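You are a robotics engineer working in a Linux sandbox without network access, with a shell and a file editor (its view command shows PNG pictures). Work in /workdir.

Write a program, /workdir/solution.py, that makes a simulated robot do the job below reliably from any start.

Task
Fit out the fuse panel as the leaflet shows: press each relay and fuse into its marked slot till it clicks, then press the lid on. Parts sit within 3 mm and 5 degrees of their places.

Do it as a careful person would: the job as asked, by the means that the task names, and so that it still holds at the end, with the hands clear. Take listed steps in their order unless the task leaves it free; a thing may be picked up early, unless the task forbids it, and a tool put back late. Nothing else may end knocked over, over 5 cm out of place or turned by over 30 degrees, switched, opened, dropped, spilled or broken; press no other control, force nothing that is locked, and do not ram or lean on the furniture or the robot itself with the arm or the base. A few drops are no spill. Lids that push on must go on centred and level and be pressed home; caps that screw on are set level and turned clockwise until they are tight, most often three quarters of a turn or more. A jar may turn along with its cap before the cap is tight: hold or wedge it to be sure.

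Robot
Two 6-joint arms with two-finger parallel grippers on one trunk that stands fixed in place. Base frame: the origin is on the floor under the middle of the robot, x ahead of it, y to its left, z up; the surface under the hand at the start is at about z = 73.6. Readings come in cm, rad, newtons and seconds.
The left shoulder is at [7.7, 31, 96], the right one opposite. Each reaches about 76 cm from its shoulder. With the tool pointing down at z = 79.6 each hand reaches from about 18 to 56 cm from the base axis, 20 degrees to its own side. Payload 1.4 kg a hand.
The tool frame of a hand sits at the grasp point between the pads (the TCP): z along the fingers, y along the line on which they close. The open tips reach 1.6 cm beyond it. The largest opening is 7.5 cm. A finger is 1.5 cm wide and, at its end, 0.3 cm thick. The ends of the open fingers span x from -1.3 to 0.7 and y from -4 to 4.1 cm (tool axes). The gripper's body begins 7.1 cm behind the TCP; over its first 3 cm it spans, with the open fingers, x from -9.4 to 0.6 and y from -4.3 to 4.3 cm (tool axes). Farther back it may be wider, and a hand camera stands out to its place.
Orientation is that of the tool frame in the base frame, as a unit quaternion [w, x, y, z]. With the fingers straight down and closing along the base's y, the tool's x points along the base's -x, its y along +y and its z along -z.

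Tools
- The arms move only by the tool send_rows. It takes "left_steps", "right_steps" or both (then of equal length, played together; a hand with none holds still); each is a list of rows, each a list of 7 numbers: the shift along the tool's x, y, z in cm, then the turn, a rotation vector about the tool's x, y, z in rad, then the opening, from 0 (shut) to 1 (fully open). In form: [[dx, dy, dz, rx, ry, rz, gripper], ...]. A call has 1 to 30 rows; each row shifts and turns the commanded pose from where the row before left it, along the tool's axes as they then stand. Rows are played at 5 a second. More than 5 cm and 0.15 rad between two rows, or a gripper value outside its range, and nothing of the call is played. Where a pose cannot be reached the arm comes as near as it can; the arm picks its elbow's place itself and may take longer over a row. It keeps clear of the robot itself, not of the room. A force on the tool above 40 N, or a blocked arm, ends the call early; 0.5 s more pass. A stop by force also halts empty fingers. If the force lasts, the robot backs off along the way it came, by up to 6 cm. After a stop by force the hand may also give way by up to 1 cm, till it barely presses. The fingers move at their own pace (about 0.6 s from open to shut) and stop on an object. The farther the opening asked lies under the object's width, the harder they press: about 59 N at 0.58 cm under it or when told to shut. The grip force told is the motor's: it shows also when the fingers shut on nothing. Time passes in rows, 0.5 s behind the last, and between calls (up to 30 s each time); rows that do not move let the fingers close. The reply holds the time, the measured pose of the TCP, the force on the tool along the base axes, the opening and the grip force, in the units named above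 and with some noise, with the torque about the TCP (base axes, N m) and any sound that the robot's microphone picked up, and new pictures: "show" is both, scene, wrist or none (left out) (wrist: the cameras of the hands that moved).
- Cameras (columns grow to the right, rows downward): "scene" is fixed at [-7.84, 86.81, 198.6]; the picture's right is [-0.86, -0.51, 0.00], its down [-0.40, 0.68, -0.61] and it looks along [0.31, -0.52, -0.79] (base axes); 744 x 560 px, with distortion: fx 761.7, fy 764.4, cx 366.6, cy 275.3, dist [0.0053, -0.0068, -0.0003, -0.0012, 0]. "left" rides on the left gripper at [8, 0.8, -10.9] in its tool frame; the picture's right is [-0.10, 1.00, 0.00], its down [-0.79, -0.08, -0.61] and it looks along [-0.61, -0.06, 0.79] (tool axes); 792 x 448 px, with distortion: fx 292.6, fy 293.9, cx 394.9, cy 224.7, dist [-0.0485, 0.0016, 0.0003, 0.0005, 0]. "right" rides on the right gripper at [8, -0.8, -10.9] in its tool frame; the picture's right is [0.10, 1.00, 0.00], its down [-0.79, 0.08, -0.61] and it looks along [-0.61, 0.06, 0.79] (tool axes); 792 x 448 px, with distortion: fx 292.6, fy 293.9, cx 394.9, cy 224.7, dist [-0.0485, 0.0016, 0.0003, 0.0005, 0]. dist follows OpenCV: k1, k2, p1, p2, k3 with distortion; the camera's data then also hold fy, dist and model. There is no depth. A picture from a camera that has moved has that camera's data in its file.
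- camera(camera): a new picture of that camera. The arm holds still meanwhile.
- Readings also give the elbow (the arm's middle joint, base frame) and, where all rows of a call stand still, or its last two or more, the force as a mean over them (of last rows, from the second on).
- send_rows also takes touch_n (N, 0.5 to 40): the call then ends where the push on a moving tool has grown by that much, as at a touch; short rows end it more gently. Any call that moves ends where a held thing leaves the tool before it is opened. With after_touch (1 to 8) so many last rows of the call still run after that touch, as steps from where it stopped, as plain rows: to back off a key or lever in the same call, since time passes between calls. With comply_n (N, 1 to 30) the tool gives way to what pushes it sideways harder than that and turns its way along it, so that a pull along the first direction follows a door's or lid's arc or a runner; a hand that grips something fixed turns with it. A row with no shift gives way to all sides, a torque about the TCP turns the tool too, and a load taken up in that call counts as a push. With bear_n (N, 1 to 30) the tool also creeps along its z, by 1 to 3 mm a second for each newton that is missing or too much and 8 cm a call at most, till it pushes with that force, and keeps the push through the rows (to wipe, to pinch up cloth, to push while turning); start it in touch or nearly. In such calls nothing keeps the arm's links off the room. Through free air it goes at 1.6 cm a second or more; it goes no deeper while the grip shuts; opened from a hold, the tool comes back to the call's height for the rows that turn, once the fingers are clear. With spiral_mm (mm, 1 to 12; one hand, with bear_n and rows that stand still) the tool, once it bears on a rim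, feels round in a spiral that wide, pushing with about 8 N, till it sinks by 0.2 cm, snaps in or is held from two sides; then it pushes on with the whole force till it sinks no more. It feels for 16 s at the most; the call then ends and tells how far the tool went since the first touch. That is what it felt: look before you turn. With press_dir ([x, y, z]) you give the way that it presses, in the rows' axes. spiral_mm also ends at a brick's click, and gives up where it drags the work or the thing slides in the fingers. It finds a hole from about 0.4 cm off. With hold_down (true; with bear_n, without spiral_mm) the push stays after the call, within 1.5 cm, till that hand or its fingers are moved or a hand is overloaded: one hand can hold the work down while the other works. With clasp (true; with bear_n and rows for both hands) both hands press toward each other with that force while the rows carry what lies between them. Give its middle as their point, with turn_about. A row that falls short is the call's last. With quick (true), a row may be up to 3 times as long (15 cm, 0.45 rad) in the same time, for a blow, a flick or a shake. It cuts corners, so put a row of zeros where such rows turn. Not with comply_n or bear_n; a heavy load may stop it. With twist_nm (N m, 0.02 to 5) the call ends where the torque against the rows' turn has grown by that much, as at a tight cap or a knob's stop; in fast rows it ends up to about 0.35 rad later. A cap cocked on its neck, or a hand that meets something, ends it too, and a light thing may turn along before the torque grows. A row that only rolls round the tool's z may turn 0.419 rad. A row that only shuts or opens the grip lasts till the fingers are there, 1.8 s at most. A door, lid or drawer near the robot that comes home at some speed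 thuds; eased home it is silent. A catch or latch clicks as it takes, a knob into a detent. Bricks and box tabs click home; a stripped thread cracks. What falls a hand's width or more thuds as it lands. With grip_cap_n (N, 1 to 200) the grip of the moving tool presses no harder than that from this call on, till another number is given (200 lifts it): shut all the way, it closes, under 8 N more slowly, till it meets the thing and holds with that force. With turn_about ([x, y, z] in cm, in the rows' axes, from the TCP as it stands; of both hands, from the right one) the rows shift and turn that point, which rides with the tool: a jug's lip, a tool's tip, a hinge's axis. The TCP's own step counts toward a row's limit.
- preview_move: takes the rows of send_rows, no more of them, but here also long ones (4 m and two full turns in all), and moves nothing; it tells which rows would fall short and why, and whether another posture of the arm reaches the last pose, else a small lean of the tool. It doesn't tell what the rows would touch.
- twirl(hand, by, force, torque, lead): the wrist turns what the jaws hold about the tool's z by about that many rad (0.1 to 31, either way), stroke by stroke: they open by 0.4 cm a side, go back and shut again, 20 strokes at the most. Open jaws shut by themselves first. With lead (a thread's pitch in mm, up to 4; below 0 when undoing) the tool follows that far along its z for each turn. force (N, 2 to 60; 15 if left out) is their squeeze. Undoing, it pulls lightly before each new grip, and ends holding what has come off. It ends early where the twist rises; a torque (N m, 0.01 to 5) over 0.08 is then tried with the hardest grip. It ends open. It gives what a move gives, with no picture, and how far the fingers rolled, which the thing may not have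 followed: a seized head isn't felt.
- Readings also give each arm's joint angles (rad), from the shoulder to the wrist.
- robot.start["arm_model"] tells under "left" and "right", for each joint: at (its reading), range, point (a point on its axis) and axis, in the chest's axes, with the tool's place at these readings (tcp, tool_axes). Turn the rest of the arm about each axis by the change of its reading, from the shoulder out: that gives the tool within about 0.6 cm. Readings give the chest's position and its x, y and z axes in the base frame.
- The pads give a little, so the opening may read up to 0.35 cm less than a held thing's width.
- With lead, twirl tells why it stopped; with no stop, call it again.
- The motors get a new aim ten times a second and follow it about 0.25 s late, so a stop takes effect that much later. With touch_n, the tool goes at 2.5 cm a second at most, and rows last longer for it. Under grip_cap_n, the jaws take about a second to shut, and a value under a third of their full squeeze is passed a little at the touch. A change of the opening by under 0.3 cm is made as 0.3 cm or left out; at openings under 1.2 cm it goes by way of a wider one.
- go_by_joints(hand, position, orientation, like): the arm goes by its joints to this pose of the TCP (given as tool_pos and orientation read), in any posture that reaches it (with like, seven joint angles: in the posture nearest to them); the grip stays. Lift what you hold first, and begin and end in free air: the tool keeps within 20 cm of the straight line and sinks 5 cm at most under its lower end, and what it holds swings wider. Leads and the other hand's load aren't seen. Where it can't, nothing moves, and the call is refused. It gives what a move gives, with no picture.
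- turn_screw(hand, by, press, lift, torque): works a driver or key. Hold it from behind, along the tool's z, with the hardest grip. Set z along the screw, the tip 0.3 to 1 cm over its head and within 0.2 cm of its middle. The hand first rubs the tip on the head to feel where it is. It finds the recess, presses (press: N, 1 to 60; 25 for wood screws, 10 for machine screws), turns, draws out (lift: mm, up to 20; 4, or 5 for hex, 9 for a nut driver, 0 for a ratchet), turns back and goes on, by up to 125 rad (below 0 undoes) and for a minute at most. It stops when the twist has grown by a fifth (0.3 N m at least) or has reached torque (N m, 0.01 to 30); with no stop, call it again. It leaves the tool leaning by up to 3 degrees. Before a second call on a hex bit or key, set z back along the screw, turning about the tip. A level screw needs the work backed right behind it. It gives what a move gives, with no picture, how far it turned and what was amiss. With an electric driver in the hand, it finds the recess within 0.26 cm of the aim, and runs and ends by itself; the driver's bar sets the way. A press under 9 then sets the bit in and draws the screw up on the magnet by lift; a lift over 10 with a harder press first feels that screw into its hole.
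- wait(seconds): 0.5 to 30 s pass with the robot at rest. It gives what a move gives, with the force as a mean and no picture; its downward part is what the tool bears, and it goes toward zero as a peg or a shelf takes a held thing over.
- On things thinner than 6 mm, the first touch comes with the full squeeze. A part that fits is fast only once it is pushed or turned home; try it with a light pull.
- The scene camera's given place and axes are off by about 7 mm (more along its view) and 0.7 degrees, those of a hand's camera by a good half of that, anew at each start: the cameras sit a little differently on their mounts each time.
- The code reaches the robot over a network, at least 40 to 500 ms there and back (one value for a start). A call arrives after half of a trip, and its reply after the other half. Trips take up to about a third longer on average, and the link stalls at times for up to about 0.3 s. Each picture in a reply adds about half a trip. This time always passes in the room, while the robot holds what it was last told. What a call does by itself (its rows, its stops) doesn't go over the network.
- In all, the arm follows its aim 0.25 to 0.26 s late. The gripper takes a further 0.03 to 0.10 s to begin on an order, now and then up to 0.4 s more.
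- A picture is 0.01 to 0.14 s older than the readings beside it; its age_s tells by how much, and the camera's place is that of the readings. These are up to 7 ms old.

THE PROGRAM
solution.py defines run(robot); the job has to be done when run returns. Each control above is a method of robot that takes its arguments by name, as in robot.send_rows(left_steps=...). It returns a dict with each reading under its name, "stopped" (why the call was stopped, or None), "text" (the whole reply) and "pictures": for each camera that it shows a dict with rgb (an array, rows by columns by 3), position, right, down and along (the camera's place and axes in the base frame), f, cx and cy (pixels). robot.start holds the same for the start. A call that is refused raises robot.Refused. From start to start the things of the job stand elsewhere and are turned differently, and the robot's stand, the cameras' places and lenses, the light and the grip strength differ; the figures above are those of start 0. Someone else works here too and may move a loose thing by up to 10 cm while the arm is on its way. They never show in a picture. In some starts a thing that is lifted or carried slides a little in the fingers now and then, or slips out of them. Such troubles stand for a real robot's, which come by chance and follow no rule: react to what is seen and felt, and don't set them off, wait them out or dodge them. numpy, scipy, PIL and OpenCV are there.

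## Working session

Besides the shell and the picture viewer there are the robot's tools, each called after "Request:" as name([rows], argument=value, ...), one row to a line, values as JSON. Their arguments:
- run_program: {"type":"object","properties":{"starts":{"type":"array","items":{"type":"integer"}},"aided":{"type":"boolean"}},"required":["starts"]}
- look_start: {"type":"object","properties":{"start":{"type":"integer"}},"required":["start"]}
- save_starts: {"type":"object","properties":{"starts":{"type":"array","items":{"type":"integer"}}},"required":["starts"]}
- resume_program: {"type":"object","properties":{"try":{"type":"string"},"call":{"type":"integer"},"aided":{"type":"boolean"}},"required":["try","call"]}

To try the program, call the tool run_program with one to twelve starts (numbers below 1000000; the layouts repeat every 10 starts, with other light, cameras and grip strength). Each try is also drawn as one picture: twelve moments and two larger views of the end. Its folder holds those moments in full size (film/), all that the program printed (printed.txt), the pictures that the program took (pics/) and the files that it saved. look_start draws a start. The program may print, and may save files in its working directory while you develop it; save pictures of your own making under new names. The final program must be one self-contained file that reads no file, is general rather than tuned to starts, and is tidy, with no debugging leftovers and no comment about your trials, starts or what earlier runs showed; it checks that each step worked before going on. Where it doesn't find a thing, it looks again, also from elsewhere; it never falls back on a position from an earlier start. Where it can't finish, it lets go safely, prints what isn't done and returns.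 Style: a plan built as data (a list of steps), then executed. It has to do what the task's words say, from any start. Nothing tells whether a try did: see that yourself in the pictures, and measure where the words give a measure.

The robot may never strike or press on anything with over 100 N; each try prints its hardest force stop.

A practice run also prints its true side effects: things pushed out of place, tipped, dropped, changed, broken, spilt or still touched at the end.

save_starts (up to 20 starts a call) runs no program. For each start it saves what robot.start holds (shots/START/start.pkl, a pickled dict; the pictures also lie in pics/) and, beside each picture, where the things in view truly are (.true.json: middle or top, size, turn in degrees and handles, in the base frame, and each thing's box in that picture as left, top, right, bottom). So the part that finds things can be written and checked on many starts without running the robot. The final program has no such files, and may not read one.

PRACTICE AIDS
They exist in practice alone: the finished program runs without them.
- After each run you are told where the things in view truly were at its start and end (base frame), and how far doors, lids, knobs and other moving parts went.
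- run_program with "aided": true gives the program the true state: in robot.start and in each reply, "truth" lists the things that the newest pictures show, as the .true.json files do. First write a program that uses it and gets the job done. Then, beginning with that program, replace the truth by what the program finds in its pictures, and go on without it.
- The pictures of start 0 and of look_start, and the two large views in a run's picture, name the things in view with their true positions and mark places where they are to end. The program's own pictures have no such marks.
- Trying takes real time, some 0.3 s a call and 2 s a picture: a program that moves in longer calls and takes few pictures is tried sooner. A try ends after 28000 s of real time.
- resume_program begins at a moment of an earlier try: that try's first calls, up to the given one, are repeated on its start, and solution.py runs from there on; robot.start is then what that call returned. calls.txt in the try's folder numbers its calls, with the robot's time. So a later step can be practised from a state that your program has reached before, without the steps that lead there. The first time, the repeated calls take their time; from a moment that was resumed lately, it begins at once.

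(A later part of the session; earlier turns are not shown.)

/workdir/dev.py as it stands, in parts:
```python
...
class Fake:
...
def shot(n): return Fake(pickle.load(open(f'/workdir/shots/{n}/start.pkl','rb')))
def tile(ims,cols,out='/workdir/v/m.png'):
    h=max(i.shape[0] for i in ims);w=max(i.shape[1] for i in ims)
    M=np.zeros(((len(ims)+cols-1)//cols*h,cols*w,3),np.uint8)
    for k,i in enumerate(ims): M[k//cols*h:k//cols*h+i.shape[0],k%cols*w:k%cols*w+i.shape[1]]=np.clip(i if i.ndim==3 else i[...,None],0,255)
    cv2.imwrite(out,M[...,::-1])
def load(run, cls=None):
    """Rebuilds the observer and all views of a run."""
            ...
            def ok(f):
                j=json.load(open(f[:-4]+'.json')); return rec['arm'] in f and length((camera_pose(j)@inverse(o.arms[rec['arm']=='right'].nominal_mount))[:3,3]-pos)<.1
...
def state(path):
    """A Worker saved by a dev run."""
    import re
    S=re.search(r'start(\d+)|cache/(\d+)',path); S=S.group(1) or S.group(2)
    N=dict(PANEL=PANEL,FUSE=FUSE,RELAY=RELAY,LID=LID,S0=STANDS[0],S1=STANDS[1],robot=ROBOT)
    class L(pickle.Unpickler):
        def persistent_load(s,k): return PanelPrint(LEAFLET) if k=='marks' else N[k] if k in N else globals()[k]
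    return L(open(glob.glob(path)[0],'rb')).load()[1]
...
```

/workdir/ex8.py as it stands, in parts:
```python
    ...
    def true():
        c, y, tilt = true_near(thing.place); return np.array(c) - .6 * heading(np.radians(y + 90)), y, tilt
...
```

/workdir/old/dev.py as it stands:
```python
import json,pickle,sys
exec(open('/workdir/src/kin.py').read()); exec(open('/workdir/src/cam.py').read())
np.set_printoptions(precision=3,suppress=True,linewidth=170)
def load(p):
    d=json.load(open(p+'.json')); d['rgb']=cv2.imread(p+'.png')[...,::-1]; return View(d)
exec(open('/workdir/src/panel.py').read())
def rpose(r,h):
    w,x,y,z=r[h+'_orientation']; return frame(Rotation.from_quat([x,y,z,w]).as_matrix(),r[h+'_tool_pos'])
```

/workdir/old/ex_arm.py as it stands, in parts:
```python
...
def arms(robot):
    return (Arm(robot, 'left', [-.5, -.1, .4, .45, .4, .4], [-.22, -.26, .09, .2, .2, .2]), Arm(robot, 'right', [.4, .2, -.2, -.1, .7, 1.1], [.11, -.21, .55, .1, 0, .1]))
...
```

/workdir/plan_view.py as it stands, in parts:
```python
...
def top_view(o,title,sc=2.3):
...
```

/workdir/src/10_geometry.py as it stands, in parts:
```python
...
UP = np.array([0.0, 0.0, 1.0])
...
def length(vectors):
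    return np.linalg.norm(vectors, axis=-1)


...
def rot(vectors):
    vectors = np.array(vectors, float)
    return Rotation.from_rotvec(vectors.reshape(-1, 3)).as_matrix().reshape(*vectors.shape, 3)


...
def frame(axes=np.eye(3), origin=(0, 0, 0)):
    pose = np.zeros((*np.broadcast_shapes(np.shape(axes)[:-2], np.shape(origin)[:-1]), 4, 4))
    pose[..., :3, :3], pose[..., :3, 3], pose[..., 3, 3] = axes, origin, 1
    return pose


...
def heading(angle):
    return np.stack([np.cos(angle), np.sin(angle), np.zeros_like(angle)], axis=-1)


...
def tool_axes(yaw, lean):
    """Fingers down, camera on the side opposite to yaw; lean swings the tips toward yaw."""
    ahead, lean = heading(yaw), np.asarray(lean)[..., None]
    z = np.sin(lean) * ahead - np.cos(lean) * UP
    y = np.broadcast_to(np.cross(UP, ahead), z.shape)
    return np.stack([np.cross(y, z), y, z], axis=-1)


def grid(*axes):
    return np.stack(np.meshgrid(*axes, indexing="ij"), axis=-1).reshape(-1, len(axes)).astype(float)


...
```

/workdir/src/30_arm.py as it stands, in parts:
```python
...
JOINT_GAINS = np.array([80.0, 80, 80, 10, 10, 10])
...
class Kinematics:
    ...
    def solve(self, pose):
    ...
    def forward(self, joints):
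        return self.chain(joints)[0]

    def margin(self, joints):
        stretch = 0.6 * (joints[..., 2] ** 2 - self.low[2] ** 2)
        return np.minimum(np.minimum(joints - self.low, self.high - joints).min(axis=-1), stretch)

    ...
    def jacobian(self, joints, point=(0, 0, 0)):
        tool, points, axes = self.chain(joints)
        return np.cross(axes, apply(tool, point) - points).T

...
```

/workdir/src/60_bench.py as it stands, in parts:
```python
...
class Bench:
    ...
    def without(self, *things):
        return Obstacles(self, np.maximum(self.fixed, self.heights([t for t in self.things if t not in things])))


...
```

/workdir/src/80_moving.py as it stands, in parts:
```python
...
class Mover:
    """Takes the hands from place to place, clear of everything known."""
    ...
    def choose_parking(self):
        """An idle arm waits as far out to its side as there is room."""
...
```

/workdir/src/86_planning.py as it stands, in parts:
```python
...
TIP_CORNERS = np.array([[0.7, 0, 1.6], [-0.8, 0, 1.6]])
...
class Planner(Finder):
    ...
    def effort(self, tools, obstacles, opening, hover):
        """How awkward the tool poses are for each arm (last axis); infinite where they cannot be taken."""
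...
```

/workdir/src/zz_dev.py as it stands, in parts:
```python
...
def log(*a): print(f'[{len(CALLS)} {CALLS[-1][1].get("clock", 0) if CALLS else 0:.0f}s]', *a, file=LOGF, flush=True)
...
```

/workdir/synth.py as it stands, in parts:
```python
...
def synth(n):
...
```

```bash
cd /workdir
cat reach.py; cat synth.py; cat plan_view.py; ls cache; cat > /tmp/a.py <<'E'
from dev import *
for n in range(100):
    st=shot(n).start; T={}
    for f in glob.glob(f'shots/{n}/pics/*.true.json'):
        d=json.load(open(f))
        for t in (d if isinstance(d,list) else d.get('things',[])): T[tuple(t['centre'])]=t
    far=[(t['name'][:5],round(min(length(np.array(c[:2])-[7.7,s*31]) for s in(1,-1)),1),c,t['yaw']) for c,t in T.items() if t['name'] in('maxi fuse','relay')]
    far=sorted((f for f in far if f[1]>71),key=lambda f:-f[1])
    if far and far[0][1]>72.5: print(n,far)
o=Mover(shot(0)); print(o.arms[0].kin.base,o.arms[0].kin.links,o.arms[0].kin.wrist,o.arms[0].nominal.low,o.arms[0].nominal.high)
E
python3 - < /tmp/a.py
```

```text
import json,glob,numpy as np
for n in sorted(range(60),key=lambda n:(n%10,n)):
    T={}
    for f in glob.glob(f'shots/{n}/pics/*.true.json'):
        L=json.load(open(f)); L=L if isinstance(L,list) else L['things']
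        for t in L: T[(t['name'],*t['centre'])]=t
    T=list(T.values()); S=np.array([[6,30],[6,-30]])
    d=lambda t:np.linalg.norm(S-t['centre'][:2],axis=1).min()
    P=sorted([round(d(t)) for t in T if t['name'] in('relay','maxi fuse')],reverse=True)
    g=lambda k:[t for t in T if t['name']==k]
    def rel(t):
        v=t['centre'][:2]-S[np.linalg.norm(S-t['centre'][:2],axis=1).argmin()]; return round((t['yaw']-np.degrees(np.arctan2(v[1],v[0])))%180-90)
    print(n,len(P),P[:4],'lid',*[(round(d(t)),rel(t)) for t in g('fuse panel lid')],'st',*[(round(d(t))) for t in g('fuse stand')+g('relay stand')],*[round(t['yaw']%180-90) for t in g('fuse stand')],end=' | ' if n//10%2==0 else '\n')
"""synthetic Worker states for saved shots, by moving a cached state of the same layout"""
from dev import *
REF={0:0,1:11,2:2,3:3,4:14,5:5,6:16,7:7,8:18,9:9}
def parts(n):
    T={}
    for f in glob.glob(f'/workdir/shots/{n}/pics/*.true.json'):
        for t in json.load(open(f))['things']:
            if t['name'] in('relay','maxi fuse','fuse panel lid'): T[(t['name'],*t['centre'])]=t
    P=np.array([true_pose(t)[0] for t in T.values()]); return P[:,0]+1j*P[:,1],min(t['foot_top_z'][0] for t in T.values())
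def placement(n,W):
    p,level=parts(n); Q=np.array([t.place for t in W.bench.things[3:]]); c=Q[:,0]+1j*Q[:,1]; best=(9e9,)
    for i,j in product(range(len(c)),repeat=2):
        for k,l in ((0,-1),(1,-2),(3,-3)):
            if i!=j and abs(abs(c[i]-c[j])-abs(p[k]-p[l]))<.6:
                a=(p[k]-p[l])/(c[i]-c[j]); a/=abs(a); b=p[k]-a*c[i]; e=np.minimum(np.abs((a*c+b)[:,None]-p).min(0),2).mean()
                if e<best[0]: best=e,a,b
    e,a,b=best; assert e<.7,(n,e); return level_pose(np.angle(a),[b.real,b.imag,level-W.bench.level])
def synth(n):
    R=state(f'cache/{REF[n%10]}.pkl'); M=placement(n,R); W=Worker(shot(n)); b=W.bench
    b.things=R.bench.things; W.panel=R.panel; b.level=R.bench.level+M[2,3]
    for t in b.things: t.pose=M@t.pose; t.lost=False
    rect=lambda x,y:fill_hull(blank_map(),cells(apply(W.panel.pose,grid(x,y,[0]))),1)>0
    b.top=rect([-40,48],[-64,64]); A=np.column_stack([M[:2,:2],cells(apply(M,[*MAP_ORIGIN,0]))])
    tall=(cv2.warpAffine((R.bench.fixed==TALL).astype(np.uint8),A,MAP_SIZE)>0)&rect([17,48],[-35,35]); b.bare=b.top&~tall
    room=fill_hull(blank_map(),np.vstack([np.argwhere(b.top)[:,::-1],cells(b.robot_outline)]),1)>0
    b.inland=distance_to((fill_hull(blank_map(),cells(apply(b.chest,CORNERS*PLATE_HALF)),1)>0)|~b.top)
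    b.fixed=np.where(room,tall*TALL,WALL).astype(np.float32); W.choose_parking(); W.views=[]; return W
if __name__=='__main__':
    for L in range(10):
        R=state(f'cache/{REF[L]}.pkl'); C=[]
        for n in range(L,100,10):
            M=placement(n,R); P=M@R.panel.pose; v=np.array([*P[:2,3],np.degrees(rotvec(P)[2])])
            far=sorted(round(min(length(apply(M,t.place)[:2]-[6,y]) for y in(30,-30))) for t in R.bench.things if t.small)[-3:]
            for c in C:
                if length(c[0]-v)<3: c[1].append(n); break
            else: C.append((v,[n],far))
        print(' | '.join(f"{c[1][0]}x{len(c[1])} {c[0].round().astype(int)} {c[2]}" for c in C))
from dev import *
def top_view(o,title,sc=2.3):
    im=np.zeros((*MAP_SIZE[::-1],3),np.uint8); b=o.bench
    im[b.top]=(40,70,50); im[b.bare]=(70,120,85); im[b.fixed==TALL]=(90,40,90); im[b.fixed==WALL]=(25,25,40)
    fill_hull(im,cells(apply(b.chest,CORNERS*PLATE_HALF)),(110,110,130))
    for t in b.things:
        for k,box in enumerate(apply(t.pose,t.shape.corners)): fill_hull(im,cells(box),(255,255,255) if k and t.kind!='panel' else COLOURS.get(t.kind,(200,200,200) if t.kind=='stand' else (0,0,0)))
    for a in o.arms:
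        for r in (3,60,75): cv2.circle(im,tuple(cells(a.kin.base).astype(int).tolist()),int(r/CELL),(255,255,0),1)
    im=np.ascontiguousarray(im[20:-20,100:600].transpose(1,0,2)[::-1,::-1]); im=cv2.resize(im,None,fx=sc*CELL,fy=sc*CELL,interpolation=cv2.INTER_AREA)
    cv2.putText(im,title,(3,14),0,.5,(255,255,0)); return im
if __name__=='__main__': tile([top_view(stocked(f'011_start{s}',Planner),s,3) for s in sys.argv[1:]],2)
0.pkl
1.pkl
11.pkl
12.pkl
14.pkl
15.pkl
16.pkl
18.pkl
19.pkl
2.pkl
20.pkl
21.pkl
22.pkl
25.pkl
3.pkl
30.pkl
38.pkl
4.pkl
43.pkl
45.pkl
5.pkl
57.pkl
6.pkl
64.pkl
7.pkl
79.pkl
83.pkl
9.pkl
1 [('maxi ', np.float64(87.0), (90.4, -4.1, 75.4), 13.0), ('maxi ', np.float64(78.8), (82.3, -5.7, 75.4), -125.0), ('maxi ', np.float64(76.0), (83.6, -34.4, 75.4), 57.0)]
8 [('maxi ', np.float64(80.5), (86.6, 15.2, 75.0), 180.0), ('maxi ', np.float64(79.1), (86.5, 23.8, 75.0), 17.0), ('maxi ', np.float64(76.8), (80.7, 7.3, 75.0), -125.0), ('maxi ', np.float64(74.8), (82.5, 30.7, 75.0), 43.0)]
12 [('maxi ', np.float64(79.2), (82.2, -4.0, 75.4), -4.0), ('maxi ', np.float64(78.0), (85.7, 32.3, 75.4), -97.0), ('maxi ', np.float64(72.7), (78.4, 14.1, 75.4), -16.0)]
28 [('maxi ', np.float64(79.5), (87.0, 25.2, 75.4), 180.0), ('maxi ', np.float64(79.2), (86.9, 33.8, 75.4), 17.0), ('maxi ', np.float64(75.7), (82.8, 40.7, 75.4), 43.0), ('maxi ', np.float64(74.7), (81.1, 17.3, 75.4), -125.0)]
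57 [('maxi ', np.float64(73.2), (78.3, 11.8, 75.2), 62.0)]
62 [('maxi ', np.float64(79.2), (82.2, -4.0, 75.3), -4.0), ('maxi ', np.float64(78.0), (85.7, 32.3, 75.3), -97.0), ('maxi ', np.float64(72.7), (78.4, 14.1, 75.3), -16.0)]
67 [('maxi ', np.float64(73.2), (78.3, 11.8, 75.1), 62.0)]
80 [('maxi ', np.float64(79.0), (86.2, -22.4, 75.0), -35.0), ('maxi ', np.float64(73.4), (76.6, -5.8, 75.0), 14.0)]
81 [('maxi ', np.float64(87.0), (90.4, -4.1, 75.1), 13.0), ('maxi ', np.float64(78.8), (82.3, -5.7, 75.1), -125.0), ('maxi ', np.float64(76.0), (83.6, -34.4, 75.1), 57.0)]
82 [('maxi ', np.float64(79.2), (82.2, -4.0, 75.3), -4.0), ('maxi ', np.float64(78.0), (85.7, 32.3, 75.3), -97.0), ('maxi ', np.float64(72.7), (78.4, 14.1, 75.3), -16.0)]
[ 5.99 29.99 96.01] [ 2.   26.4  25.23  7.41] [ -4.4    0.01 -16.62] [-3.02 -1.54  0.15 -1.3  -1.54 -2.06] [2.58 2.06 2.81 1.78 1.54 2.06]
```

```bash
cd /workdir && cat > /tmp/a.py <<'E'
from synth import *
from plan_view import top_view
ims=[]
for n in (12,8,28,80,57,1):
    W=synth(n); ims.append(top_view(W,str(n),2.6)[:290])
    print(n,'level',round(W.bench.level,1),sorted([(round(float(min(length((t.place-a.kin.base)[:2]) for a in W.arms)),1),t.kind) for t in W.bench.things],reverse=True)[:6],[(t.kind,round(float(min(length((t.place-a.kin.base)[:2]) for a in W.arms)),1)) for t in W.bench.things if not t.small])
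tile(ims,3)
E
python3 - < /tmp/a.py
```

```text
12 level 75.0 [(80.3, '60 A'), (79.1, '50 A'), (74.0, '30 A'), (72.7, 'lid'), (70.4, '40 A'), (70.3, '50 A')] [('panel', 66.2), ('stand', 57.8), ('stand', 53.7), ('lid', 72.7)]
8 level 74.4 [(81.8, '50 A'), (81.0, '60 A'), (77.5, '20 A'), (76.8, '50 A'), (70.7, '40 A'), (67.3, 'panel')] [('panel', 67.3), ('stand', 60.7), ('stand', 52.4), ('lid', 66.9)]
28 level 74.8 [(81.1, '60 A'), (81.0, '50 A'), (77.9, '50 A'), (75.6, '20 A'), (69.9, '40 A'), (67.9, 'lid')] [('panel', 65.1), ('stand', 61.7), ('stand', 53.6), ('lid', 67.9)]
80 level 74.6 [(80.1, '50 A'), (74.4, '20 A'), (71.6, '20 A'), (68.8, '40 A'), (68.6, '30 A'), (67.9, 'lid')] [('panel', 50.5), ('stand', 65.8), ('stand', 41.9), ('lid', 67.9)]
57 level 74.7 [(75.0, '50 A'), (73.0, 'lid'), (69.8, '50 A'), (67.3, 'panel'), (66.2, '30 A'), (65.0, '20 A')] [('panel', 67.3), ('stand', 54.8), ('stand', 58.3), ('lid', 73.0)]
1 level 75.0 [(88.2, '50 A'), (79.7, '30 A'), (78.1, '40 A'), (71.6, 'stand'), (71.2, '60 A'), (67.4, '60 A')] [('panel', 46.5), ('stand', 71.6), ('stand', 23.6), ('lid', 45.0)]
```

View /workdir/v/m.png

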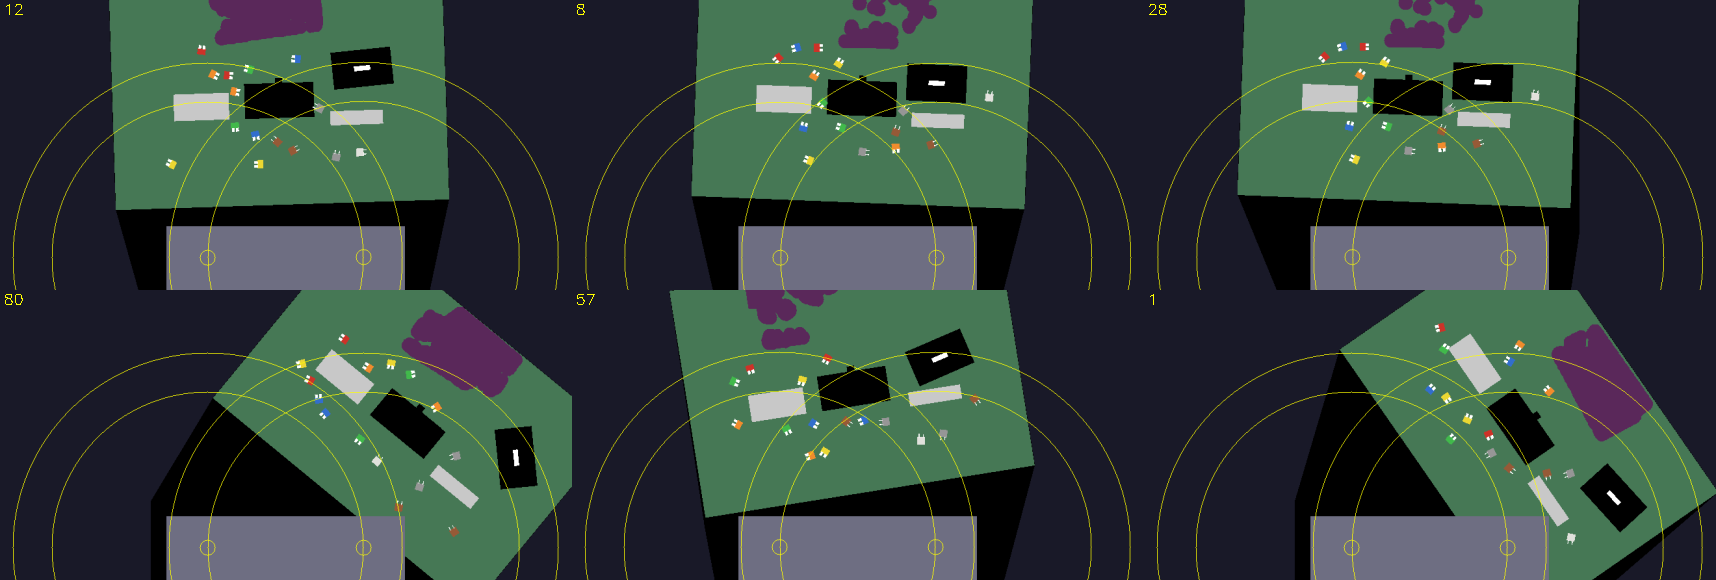

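```bash
cd /workdir && cat > /tmp/a.py <<'E'
from synth import *
for n in (57,12,1):
  W=state(f'cache/{n}.pkl'); W.choose_parking()
  print(n,[np.degrees(a.errors[:6]).round(1) for a in W.arms])
  for t in W.bench.things:
    d=[length((t.place-a.kin.base)[:2]) for a in W.arms]
    if t.small and 73<min(d)<79:
        side=np.argmin(d); a=W.arms[side]; top=t.place+.45*UP; sw=np.arctan2(*(top-a.kin.base)[1::-1])
        G=grid(sw+np.arange(-.8,.81,.05),np.arange(.5,1.5,.05),[-1.8,-1.57,-1.4,-1.2,-1,1,1.2,1.4,1.57,1.8]); yaw,lean,roll=G.T
        axes=tool_axes(yaw,lean)@rot(np.outer(roll,UP)); tips=np.swapaxes(axes@TIP_CORNERS.T,1,2)
        lowest=np.average(tips,axis=1,weights=np.broadcast_to(np.exp(-10*tips[...,2:]),tips.shape))
        for extra in (-.5,0,.7,1.5):
            tools=frame(axes,top-lowest+.3*UP+extra*heading(sw))
            for op in (.9,0):
                e=W.effort(tools,W.bench.without(t),op,3)[:,side]; ok=np.isfinite(e)
                print(' ',t.kind,round(min(d),1),extra,op,'reach',(a.kin.margin(a.kin.solve(tools))>.016).sum(),'ok',ok.sum(),(G[ok].min(0)-[sw,0,0],G[ok].max(0)-[sw,0,0]) if ok.any() else '')
E
python3 - < /tmp/a.py
```

```text
57 [array([ 1.4,  0.6, -0.3,  1.2, -0.6, -1. ]), array([ 1.2,  0.5,  0.2, -2.4,  0.3, -0.1])]
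  50 A 74.6 -0.5 0.9 reach 1659 ok 4 (array([-0.45,  1.05, -1.57]), array([0. , 1.1, 1. ]))
  50 A 74.6 -0.5 0 reach 1659 ok 7 (array([-0.6 ,  1.05, -1.57]), array([-0.05,  1.15,  1.  ]))
  50 A 74.6 0 0.9 reach 1404 ok 0 
  50 A 74.6 0 0 reach 1404 ok 1 (array([-0.45,  1.1 ,  1.  ]), array([-0.45,  1.1 ,  1.  ]))
  50 A 74.6 0.7 0.9 reach 1027 ok 0 
  50 A 74.6 0.7 0 reach 1027 ok 0 
  50 A 74.6 1.5 0.9 reach 540 ok 0 
  50 A 74.6 1.5 0 reach 540 ok 0 
12 [array([-2.9, -0.4,  0.3, -4.9,  0.8, -3.2]), array([-2.3,  1. , -0.1,  2.5, -1.4, -0.1])]
  30 A 75.9 -0.5 0.9 reach 998 ok 0 
  30 A 75.9 -0.5 0 reach 998 ok 0 
  30 A 75.9 0 0.9 reach 715 ok 0 
  30 A 75.9 0 0 reach 715 ok 0 
  30 A 75.9 0.7 0.9 reach 269 ok 0 
  30 A 75.9 0.7 0 reach 269 ok 0 
  30 A 75.9 1.5 0.9 reach 0 ok 0 
  30 A 75.9 1.5 0 reach 0 ok 0 
1 [array([ 0.1,  0.1, -0.4,  2.2, -0.4,  0.9]), array([ 0.3,  0.4,  0.6,  1.2, -0.9, -0.1])]
  30 A 78.8 -0.5 0.9 reach 0 ok 0 
  30 A 78.8 -0.5 0 reach 0 ok 0 
  30 A 78.8 0 0.9 reach 0 ok 0 
  30 A 78.8 0 0 reach 0 ok 0 
  30 A 78.8 0.7 0.9 reach 0 ok 0 
  30 A 78.8 0.7 0 reach 0 ok 0 
  30 A 78.8 1.5 0.9 reach 0 ok 0 
  30 A 78.8 1.5 0 reach 0 ok 0 
  40 A 77.3 -0.5 0.9 reach 161 ok 0 
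  40 A 77.3 -0.5 0 reach 161 ok 0 
  40 A 77.3 0 0.9 reach 0 ok 0 
  40 A 77.3 0 0 reach 0 ok 0 
  40 A 77.3 0.7 0.9 reach 0 ok 0 
  40 A 77.3 0.7 0 reach 0 ok 0 
  40 A 77.3 1.5 0.9 reach 0 ok 0 
  40 A 77.3 1.5 0 reach 0 ok 0 
```

```bash
cd /workdir && cat > /tmp/a.py <<'E'
from dev import *
for run in ('025_start21','025_start30','025_start64','025_start38'):
    d=pickle.load(open(f'runs/{run}/log.pkl','rb')); W=state(f'runs/{run}/state4_*.pkl'); M={m[0]:m for m in d['moves']}
    for r in d['views']:
        if r['load']=='lid' and r['call'] in M:
            m=M[r['call']]; a=W.arms[m[1]=='right']; c=m[2][-1]; J=a.nominal.jacobian(m[3],r['hold'][:3,3])
            print(run,r['call'],'sag',(a.nominal.forward(m[3])-a.nominal.forward(c))[:3,3],'weight by joint',((m[3]-c)*JOINT_GAINS/(-J[2]/100))[1:4])
E
python3 - < /tmp/a.py 2>/dev/null
```

```text
025_start21 519 sag [-0.44 -0.07 -0.46] weight by joint [ 0.45 -0.22  1.87]
025_start30 534 sag [-0.47 -0.46 -1.57] weight by joint [2.5  0.93 2.12]
025_start64 606 sag [-0.44 -0.29 -1.08] weight by joint [ 1.78 -1.46  2.61]
025_start38 558 sag [-0.55 -0.33 -0.82] weight by joint [0.22 3.07 1.23]
```

```bash
cd /workdir && wc -l src/* && cat src/10_geometry.py src/20_things.py src/30_arm.py
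```

```text
   112 src/10_geometry.py
    76 src/20_things.py
   268 src/30_arm.py
    74 src/40_views.py
   153 src/50_panel.py
   135 src/60_bench.py
   156 src/70_spotting.py
    86 src/80_moving.py
   186 src/82_looking.py
   142 src/84_finding.py
   226 src/86_planning.py
   136 src/90_handling.py
   115 src/94_fitting.py
   182 src/99_run.py
   120 src/zz_dev.py
  2167 total
"""Fits out the fuse panel: the relays, the two rows of fuses, then the lid.

Lengths are in cm, angles in rad, forces in N. A pose is a 4 x 4 matrix in the base frame.
"""
import re
from contextlib import suppress
from copy import copy
from dataclasses import dataclass
from itertools import product

import cv2
import numpy as np
from scipy.optimize import least_squares
from scipy.spatial.transform import Rotation

# ---------------------------------------------------------------- geometry

UP = np.array([0.0, 0.0, 1.0])
CORNERS = np.array(list(product((-1.0, 1.0), repeat=3)))


class Setback(Exception):
    """A step did not work out; looking again and planning anew may help."""


def length(vectors):
    return np.linalg.norm(vectors, axis=-1)


def unit(vectors):
    return vectors / np.maximum(length(vectors), 1e-12)[..., None]


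def rot(vectors):
    vectors = np.array(vectors, float)
    return Rotation.from_rotvec(vectors.reshape(-1, 3)).as_matrix().reshape(*vectors.shape, 3)


def rotvec(pose):
    return Rotation.from_matrix(pose[..., :3, :3]).as_rotvec()


def frame(axes=np.eye(3), origin=(0, 0, 0)):
    pose = np.zeros((*np.broadcast_shapes(np.shape(axes)[:-2], np.shape(origin)[:-1]), 4, 4))
    pose[..., :3, :3], pose[..., :3, 3], pose[..., 3, 3] = axes, origin, 1
    return pose


def inverse(pose):
    back = np.swapaxes(pose[..., :3, :3], -1, -2)
    return frame(back, -(back @ pose[..., :3, 3:])[..., 0])


def apply(pose, points):
    points = np.asarray(points, float)
    origin = pose[..., :3, 3] if points.ndim == 1 else pose[..., None, :3, 3]
    return points @ np.swapaxes(pose[..., :3, :3], -1, -2) + origin


def shifted(pose, shift):
    return frame(pose[..., :3, :3], pose[..., :3, 3] + shift)


def raised(pose, height):
    return shifted(pose, np.multiply.outer(height, UP))


def nudge(pose, step):
    """The pose after a shift and a turn along its own axes."""
    return pose @ frame(rot(step[..., 3:]), step[..., :3])


def difference(pose, other):
    """The step that nudges the pose onto the other."""
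    between = inverse(pose) @ other
    return np.concatenate([between[..., :3, 3], rotvec(between)], axis=-1)


def heading(angle):
    return np.stack([np.cos(angle), np.sin(angle), np.zeros_like(angle)], axis=-1)


def level_pose(yaw, origin=(0, 0, 0)):
    return frame(rot(np.multiply.outer(yaw, UP)), origin)


def tool_axes(yaw, lean):
    """Fingers down, camera on the side opposite to yaw; lean swings the tips toward yaw."""
    ahead, lean = heading(yaw), np.asarray(lean)[..., None]
    z = np.sin(lean) * ahead - np.cos(lean) * UP
    y = np.broadcast_to(np.cross(UP, ahead), z.shape)
    return np.stack([np.cross(y, z), y, z], axis=-1)


def grid(*axes):
    return np.stack(np.meshgrid(*axes, indexing="ij"), axis=-1).reshape(-1, len(axes)).astype(float)


def blur(image, sigma):
    return cv2.GaussianBlur(np.asarray(image, np.float32), (0, 0), sigma)


def fill_hull(image, pixels, value):
    hull = cv2.convexHull(np.round(np.clip(pixels, -5000, 5000) * 16).astype(np.int32).reshape(-1, 2))
    cv2.fillConvexPoly(image, hull, value, shift=4)
    return image


def sample(image, pixels):
    flat = np.asarray(pixels, np.float32).reshape(-1, pixels.shape[-2], 2)
    values = cv2.remap(image, flat, None, cv2.INTER_LINEAR)
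    return values.reshape(*pixels.shape[:-1], *image.shape[2:])
# ---------------------------------------------------------------- the things of the job


class Shape:
    """A thing made of boxes (centre, half size). The first is its body; z is up once it is fitted.

    Its rests are the poses in which it can lie or stand on a level top, given as quarter turns about x, y and z.
    Its grip is the box by which it is held; it is lifted and lowered straight by its hover height.
    """

    def __init__(self, *boxes, rests=((0, 0, 0),), grip=0, hover=5.0):
        self.boxes, self.hover = np.array(boxes, float), hover
        self.body, self.grip, self.half = self.boxes[0], self.boxes[grip], self.boxes[0, 1]
        self.corners = self.boxes[:, :1] + CORNERS * self.boxes[:, 1:]
        self.points = np.vstack([centre + grid(*(np.linspace(-h, h, 2 + int(h / 1.5)) for h in half))
                                 for centre, half in self.boxes])
        turned = frame(Rotation.from_euler("XYZ", np.array(rests) * np.pi / 2).as_matrix())
        self.rests = raised(turned, -apply(turned, self.points)[..., 2].min(axis=-1))


@dataclass(eq=False)
class Thing:
    """A lost thing has to be searched for; a vouched one is taken to be in its place, whatever a picture shows."""

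    kind: str
    shape: Shape
    pose: np.ndarray
    seated: bool = False
    clicked: bool = False
    lost: bool = False
    vouched: bool = False
    doubts: int = 0
    slides: int = 0
    pushes: int = 0

    @property
    def place(self):
        return self.pose[:3, 3]

    @property
    def small(self):
        return self.shape in (FUSE, RELAY)

    @property
    def on_edge(self):
        return self.shape is FUSE and abs(self.pose[2, 0]) < 0.5


PITCH = 4.4
PANEL_HALF = np.array([6.6, 11.0])
PANEL_HEIGHT = 4.0
SEAT_DEPTH = 1.2
PANEL = Shape(((0, 0, -2), (6.6, 11, 2)), ((0, 0, -3.5), (6.6, 13.2, 0.5)), ((7.6, 0, -2.3), (1, 1.3, 1.3)))
FUSE = Shape(((0, 0, 0), (0.45, 1.45, 1.05)), *(((0, y, -1.65), (0.04, 0.4, 0.6)) for y in (-0.8, 0.8)),
             rests=[(0, -1, 0), (1, 0, 0), (0, 2, 0)])
RELAY = Shape(((0, 0, 0), (1.4, 1.4, 1.3)), *(((x, y, -1.9), (0.04, 0.32, 0.6)) for x, y in grid([-0.8, 0.8], [-0.8, 0.8])),
              rests=[(0, -1, 1), (0, -1, 0), (0, 2, 0), (0, 0, 0)])
LID = Shape(((0, 0, 0), (7, 11.4, 2.5)), ((0, 0, 3.5), (0.8, 3, 1)), grip=1, hover=9.0)
STANDS = Shape(((0, 0, 0), (5, 10.5, 0.9))), Shape(((0, 0, 0), (2.6, 10, 0.9)))
COLOURS = {
    "FAN": (150, 150, 150), "MAIN": (225, 225, 220), "PUMP": (150, 90, 55),
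    "20 A": (235, 215, 50), "30 A": (65, 185, 75), "40 A": (240, 140, 45),
    "50 A": (205, 50, 40), "60 A": (50, 110, 205),
}
LEAFLET = [["FAN", "FAN", "MAIN", "PUMP", "PUMP"],
           ["60 A", "40 A", "50 A", "40 A", "60 A"],
           ["20 A", "30 A", "30 A", "50 A", "20 A"]]


def shape_of(kind):
    return LID if kind == "lid" else RELAY if kind in LEAFLET[0] else FUSE


def slot_centre(row, column):
    """Panel axes: x to the relay row, y to the left, z up from its top."""
    return np.array([(1 - row) * PITCH, (2 - column) * PITCH, 0.0])
# ---------------------------------------------------------------- the arms

FULL_OPENING = 7.5
FINGERTIP = np.array([0, 0, 1.6])
JOINT_GAINS = np.array([80.0, 80, 80, 10, 10, 10])
JOINT_SLACK = np.array([3, 8, 6, 6, 4, 6]) * 1e-3
JOINT_FLEX = np.array([0.7, 0.7, 0.7, 4, 3, 3]) * 1e-3
JOINT_PLAY = 0.0022
# An arm's errors, in sixes: joint offsets, camera mount, joint flex, joint play, shoulder mount.
USUAL_ERRORS = np.array([*[0] * 12, *JOINT_FLEX, *JOINT_PLAY * np.array([1, 0, 0, 1, 1, 0.5]), 0, 0, 0, 0, -0.017, 0])
ERROR_SPREAD = np.append(np.repeat([0.035, 0.4, 0.006, 0.001, 0.002, 0.001], [6, 3, 3, 3, 3, 6]),
                         [0.1, 0.2, 0.1, 0.004, 0.008, 0.001])


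class Kinematics:
    """Joints: swing, shoulder, elbow, pitch, bend, roll."""

    def __init__(self, model, chest):
        self.used = [i for i, axis in enumerate(model["axis"]) if length(axis) > 0.5]
        points = apply(chest, np.array(model["point"])[self.used])
        axes = unit(np.array(model["axis"])[self.used] @ chest[:3, :3].T)
        self.home = chest @ frame(rot(rotvec(np.transpose(model["tool_axes"]))), model["tcp"])
        self.base = np.append(points[0, :2], points[1, 2])
        wrist = points[5] + axes[5] * ((points[4] - points[5]) @ axes[5])
        self.root = frame(origin=self.base)
        self.links = length(np.diff([self.base, *points[1:4], wrist], axis=0))
        self.wrist = apply(inverse(self.home), wrist)
        self.rest = self.solve(self.home)
        self.signs = np.sign((self.chain(self.rest)[2] * axes).sum(axis=1))
        self.at = np.array(model["at"])
        self.low, self.high = np.sort([self.from_readings(end) for end in np.transpose(model["range"])], axis=0)
        self.low[2] = 0.15

    def from_readings(self, readings):
        return self.rest + (readings - self.at)[self.used] * self.signs

    def solve(self, pose):
        offset, upper, fore, neck = self.links
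        pose = inverse(self.root) @ pose
        wrist = apply(pose, self.wrist)
        swing = np.arctan2(wrist[..., 1], wrist[..., 0])
        c, s = np.cos(swing)[..., None], np.sin(swing)[..., None]
        out, side = c * pose[..., 0, :3] + s * pose[..., 1, :3], c * pose[..., 1, :3] - s * pose[..., 0, :3]
        pitch = np.arctan2(out[..., 2], pose[..., 2, 2]) % (2 * np.pi)
        ahead = length(wrist[..., :2]) - offset - neck * np.sin(pitch)
        above = wrist[..., 2] - neck * np.cos(pitch)
        span = np.hypot(ahead, above)
        elbow = np.arccos(np.clip((span ** 2 - upper ** 2 - fore ** 2) / (2 * upper * fore), -1, 1))
        shoulder = np.arctan2(ahead, above) - np.arctan2(fore * np.sin(elbow), upper + fore * np.cos(elbow))
        bend, roll = np.arcsin(np.clip(side[..., 2], -1, 1)), np.arctan2(side[..., 0], side[..., 1])
        return np.stack([swing, shoulder, elbow, pitch - shoulder - elbow, bend, roll], -1)

    def chain(self, joints):
        """The tool pose, and a point on each joint's axis with that axis."""
        up, base = self.root[:3, 2], self.root[:3, 3]
        out, side = (heading(joints[..., 0] + turn) @ self.root[:3, :3].T for turn in (0, np.pi / 2))
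        points = [base + 0 * out, base + self.links[0] * out]
        for link in (1, 2, 3):
            pitch = joints[..., 1:link + 1].sum(axis=-1, keepdims=True)
            along = np.sin(pitch) * out + np.cos(pitch) * up
            points.append(points[-1] + self.links[link] * along)
        bend, roll = joints[..., 4:5], joints[..., 5:6]
        x = np.cross(side, along)
        y, z = np.cos(bend) * side - np.sin(bend) * along, np.cos(bend) * along + np.sin(bend) * side
        axes = np.stack([np.cos(roll) * x + np.sin(roll) * y, np.cos(roll) * y - np.sin(roll) * x, z], -1)
        return (frame(axes, points[-1] - axes @ self.wrist), np.stack(points + points[-1:], -2),
                np.stack([up + 0 * out, side, side, side, -x, z], -2))

    def forward(self, joints):
        return self.chain(joints)[0]

    def margin(self, joints):
        stretch = 0.6 * (joints[..., 2] ** 2 - self.low[2] ** 2)
        return np.minimum(np.minimum(joints - self.low, self.high - joints).min(axis=-1), stretch)

    def within(self, joints, margin):
        return np.clip(joints, self.low + margin, self.high - margin)

    def jacobian(self, joints, point=(0, 0, 0)):
        tool, points, axes = self.chain(joints)
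        return np.cross(axes, apply(tool, point) - points).T

    def gravity(self, joints):
        """The rough torque of the arm's weight about each joint."""
        tool, points, axes = self.chain(joints)
        middles = (points[..., 1:, :] + points[..., :-1, :]) / 2
        centres = np.concatenate([middles, apply(tool, [[-4.6, 0, -9]])], axis=-2)
        weights = np.triu(np.ones(6)) * [0, 0.118, 0.098, 0.044, 0.039, 0.059]
        levers = weights @ centres - weights.sum(axis=1)[:, None] * points
        return (np.cross(UP, levers) * axes).sum(axis=-1)


def finger_outline(opening, side):
    inner = np.array([[0.7, 0, 1.6], [-0.8, 0, 1.6], [0.6, 0, -6.5], [-9.4, 0, -5.3]])
    outer = inner + np.outer([0.3, 0.3, 2.6, 0.6], [0, 1, 0])
    return (np.vstack([inner, outer]) + [0, opening / 2, 0]) * [1, side, 1]


def hand_balls(opening):
    """Balls (x, y, z, radius) that fill the hand; those far from the tips include some room to spare."""
    finger = np.array([[0.45, 0.1, 1.35, 0.2], [-0.55, 0.1, 1.35, 0.2], [0.4, 0.25, 0, 0.3], [-2, 0.2, 0, 0.25],
                       [0.2, 0.5, -1.8, 0.55], [-2, 0.5, -1.8, 0.5], [-4.2, 0.45, -1.9, 0.45],
                       [-0.1, 1, -4, 1], [-3.4, 0.9, -4, 0.95], [-6.3, 0.8, -4.1, 0.85],
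                       [-0.4, 1.6, -6.4, 1.6], [-4.4, 1.3, -6.2, 1.3], [-8.4, 1, -6.1, 1.1]])
    finger[:, 1] += opening / 2
    body = [[x, y, -8.5, 1.9] for x in (-7.6, -4.4, -1.2) for y in (-3, 0, 3)]
    return np.vstack([finger, finger * [1, -1, 1, 1], body,
                      grid([-8.6], [-3.6, 3.6], [-7.6], [1.3]), [[-4.4, 0, -12.5, 3.6], [4, 0, -11.5, 1.5], [8.6, 0, -11.7, 2.3]]])


class Arm:
    """Moves one arm by its joints, and knows how its readings differ from the truth."""

    def __init__(self, robot, name, chest):
        start = robot.start
        self.robot, self.name = robot, name
        self.nominal = Kinematics(start["arm_model"][name], chest)
        self.nominal_mount = inverse(self.nominal.home) @ camera_pose(start["pictures"][name])
        self.adopt(USUAL_ERRORS)
        self.joints = self.command = self.nominal.rest
        self.trail, self.clicked, self.adrift = np.zeros(6), False, False
        self.take(start)
        self.opening = min(self.width, FULL_OPENING)
        self.load = self.hold = self.imprint = None

    def adopt(self, errors):
        self.errors = errors
        self.mount = nudge(self.nominal_mount, errors[6:12])
        self.kin = copy(self.nominal)
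        self.kin.root = nudge(self.nominal.root, errors[24:])
        self.kin.low, self.kin.high = self.nominal.low + errors[:6], self.nominal.high + errors[:6]
        self.kin.low[2] = max(self.kin.low[2], self.nominal.low[2])

    def take(self, reply):
        joints = self.nominal.from_readings(reply[f"{self.name}_joint angles"])
        miss = reply[f"{self.name}_tool_pos"] - self.nominal.forward(joints)[:3, 3]
        joints = joints + np.linalg.pinv(self.nominal.jacobian(joints)) @ miss
        self.trail = np.clip(self.trail + (joints - self.joints) / JOINT_PLAY, -1, 1)
        self.joints, self.reply = joints, reply
        self.width = reply[f"{self.name}_width"]
        for sound in re.findall("snap|pop", " ".join(re.findall("heard.*", reply.get("text", "")))):
            self.clicked = sound == "snap"

    def misreading(self, joints, trail, errors):
        """What offsets, flex and play add to the joints' readings."""
        weight = self.nominal.gravity(joints + errors[:6])
        pulled = np.tanh(weight / 0.1)
        return errors[:6] + errors[12:18] * weight + errors[18:24] * (pulled - (1 - np.abs(pulled)) * trail)

    def camera(self, joints, trail, errors):
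        footing = nudge(self.nominal.root, errors[24:]) @ inverse(self.nominal.root)
        tool = footing @ self.nominal.forward(joints + self.misreading(joints, trail, errors))
        return tool @ nudge(self.nominal_mount, errors[6:12])

    @property
    def posture(self):
        return self.joints + self.misreading(self.joints, self.trail, self.errors)

    @property
    def pose(self):
        return self.kin.forward(self.posture)

    def reading_at(self, posture):
        return posture - self.misreading(posture - self.errors[:6], self.trail, self.errors)

    def balls(self, postures, opening):
        """The centres and radii of balls that fill the hand and the arm."""
        tool, points, axes = self.kin.chain(postures)
        hand = hand_balls(opening)
        shares = np.array([[0.5, 0.5, 0, 0], [0.25, 0.75, 0, 0], [0, 1, 0, 0], [0, 0.7, 0.3, 0],
                           [0, 0.35, 0.65, 0], [0, 0, 1, 0], [0, 0, 0, 1]])
        motor = points[..., 4:5, :] + 5.5 * axes[..., 4:5, :]
        centres = np.concatenate([apply(tool, hand[:, :3]), motor, shares @ points[..., 1:5, :]], axis=-2)
        return centres, np.append(hand[:, 3], [3.8, 4, 4, 5, 5, 4.5, 4.5, 4])

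    def play(self, commands, **options):
        """Sends joint commands as rows, splitting those that are too long."""
        way = np.vstack([self.command, self.nominal.within(commands, 0.01)])
        poses = self.nominal.forward(way)
        splits = 1 + (length(difference(poses[:-1], poses[1:]).reshape(-1, 2, 3)) / [4.5, 0.14]).max(axis=1).astype(int)
        commands = np.vstack([np.linspace(a, b, n + 1)[1:] for a, b, n in zip(way, way[1:], splits)])
        for first in range(0, len(commands), 30):
            batch = commands[first:first + 30]
            poses = self.nominal.forward(np.vstack([self.command, batch]))
            rows = [[*step.round(6).tolist(), self.opening / FULL_OPENING] for step in difference(poses[:-1], poses[1:])]
            last = first + 30 >= len(commands)
            try:
                self.take(self.robot.send_rows(**{f"{self.name}_steps": rows}, **(options if last else {})))
            except self.robot.Refused as refusal:
                raise Setback(f"the {self.name} arm refused a move") from refusal
            self.command = batch[-1]
            text, stopped = self.reply["text"], self.reply["stopped"]
            if stopped or "out of reach" in text:
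                self.command, self.adrift = self.joints, True
                self.anchor()
                raise Setback(f"the {self.name} arm stopped: {stopped or 'out of reach'}")

    def anchor(self):
        """Rows count from a pose that is not told, drifts, and jumps at a stop. This sets it to the present command."""
        pose = self.nominal.forward(self.command)
        quaternion = np.roll(Rotation.from_matrix(pose[:3, :3]).as_quat(), 1)
        with suppress(self.robot.Refused):
            self.take(self.robot.go_by_joints(hand=self.name, position=pose[:3, 3].tolist(), orientation=quaternion.tolist(),
                                              like=list(self.reply[f"{self.name}_joint angles"])))
            self.adrift = False

    def follow(self, commands, speed=1.0, still=0, **options):
        """Runs through the commands, easing in and out."""
        corners = np.array([self.command, *commands])
        way = np.vstack([np.linspace(a, b, 8, endpoint=False) for a, b in zip(corners, corners[1:])] + [corners[-1]])
        poses = self.nominal.forward(way)
        steps = difference(poses[:-1], poses[1:])
        rows = np.max([length(steps[:, :3]) / 3.8, length(steps[:, 3:]) / 0.135,
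                       np.abs(np.diff(way, axis=0)).max(axis=1) / 0.16], axis=0) / speed
        done = np.append(0, np.cumsum(rows + 1e-9))
        count = int(np.ceil(done[-1] + min(2.6, 3.2 * np.sqrt(done[-1]))))
        pace = np.minimum(np.minimum(np.arange(count) + 1, np.arange(count)[::-1] + 0.3), 3)
        marks = np.cumsum(pace) / pace.sum() * done[-1]
        timed = np.transpose([np.interp(marks, done, joint) for joint in way.T])
        self.play([*timed, *[corners[-1]] * still], **options)

    def aim(self, pose):
        return self.reading_at(self.kin.solve(pose))

    def slide(self, pose, speed=0.5, **options):
        """Goes straight to a near pose, leading each joint by its slack."""
        here = self.pose
        commands = self.aim(nudge(here, np.outer(np.linspace(0.25, 1, 4), difference(here, pose))))
        way = np.clip((commands[-1] - self.joints) / 0.002, -1, 1)
        resting = np.clip(self.command - self.joints, -0.6 * JOINT_SLACK, 0.6 * JOINT_SLACK)
        self.follow(commands + JOINT_SLACK * way + (1 - np.abs(way)) * resting, speed, **options)

    def strain(self, posture, force, point):
        """The torques that a push at a point of the tool takes, and how far the readings run ahead under them."""
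        torque, weight = self.kin.jacobian(posture, point).T @ force / 100, self.nominal.gravity(posture)
        return torque, JOINT_FLEX * torque + JOINT_PLAY * (np.tanh(weight / 0.1) - np.tanh((weight - torque) / 0.1))

    def pushing(self, pose, force, point=FINGERTIP):
        """The command under which the soft joints, at that pose, push with that force."""
        posture = self.kin.solve(pose)
        torque, ahead = self.strain(posture, force, point)
        return self.reading_at(posture) + ahead + torque / JOINT_GAINS

    def pose_under(self, force, point=FINGERTIP):
        return self.kin.forward(self.posture - self.strain(self.posture, force, point)[1])

    def ramp(self, *legs, **options):
        """Goes evenly through (command, rows) legs."""
        commands = [self.command]
        for command, rows in legs:
            commands += list(np.linspace(commands[-1], command, rows + 1)[1:])
        self.play(commands[1:], **options)

    def stroke(self, poses, forces, point=FINGERTIP):
        """Bears on something with those forces and moves along the poses, one to a row."""
        postures = self.kin.solve(poses)
        leads = JOINT_SLACK * np.clip(np.diff(postures, axis=0, prepend=postures[:1]) / 0.0015, -1, 1)
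        commands = np.array([self.pushing(pose, force, point) for pose, force in zip(poses, np.broadcast_to(forces, (len(poses), 3)))])
        self.ramp((commands[0], 3), *((command, 1) for command in (commands + leads)[1:]), (commands[-1], 2))

    def set_opening(self, opening, **options):
        self.opening = float(min(opening, FULL_OPENING))
        self.play([self.command], **options)

    def look(self):
        if self.name not in self.reply["pictures"]:
            self.play([self.command], show="wrist")
        return View(self.reply["pictures"][self.name], self)
```

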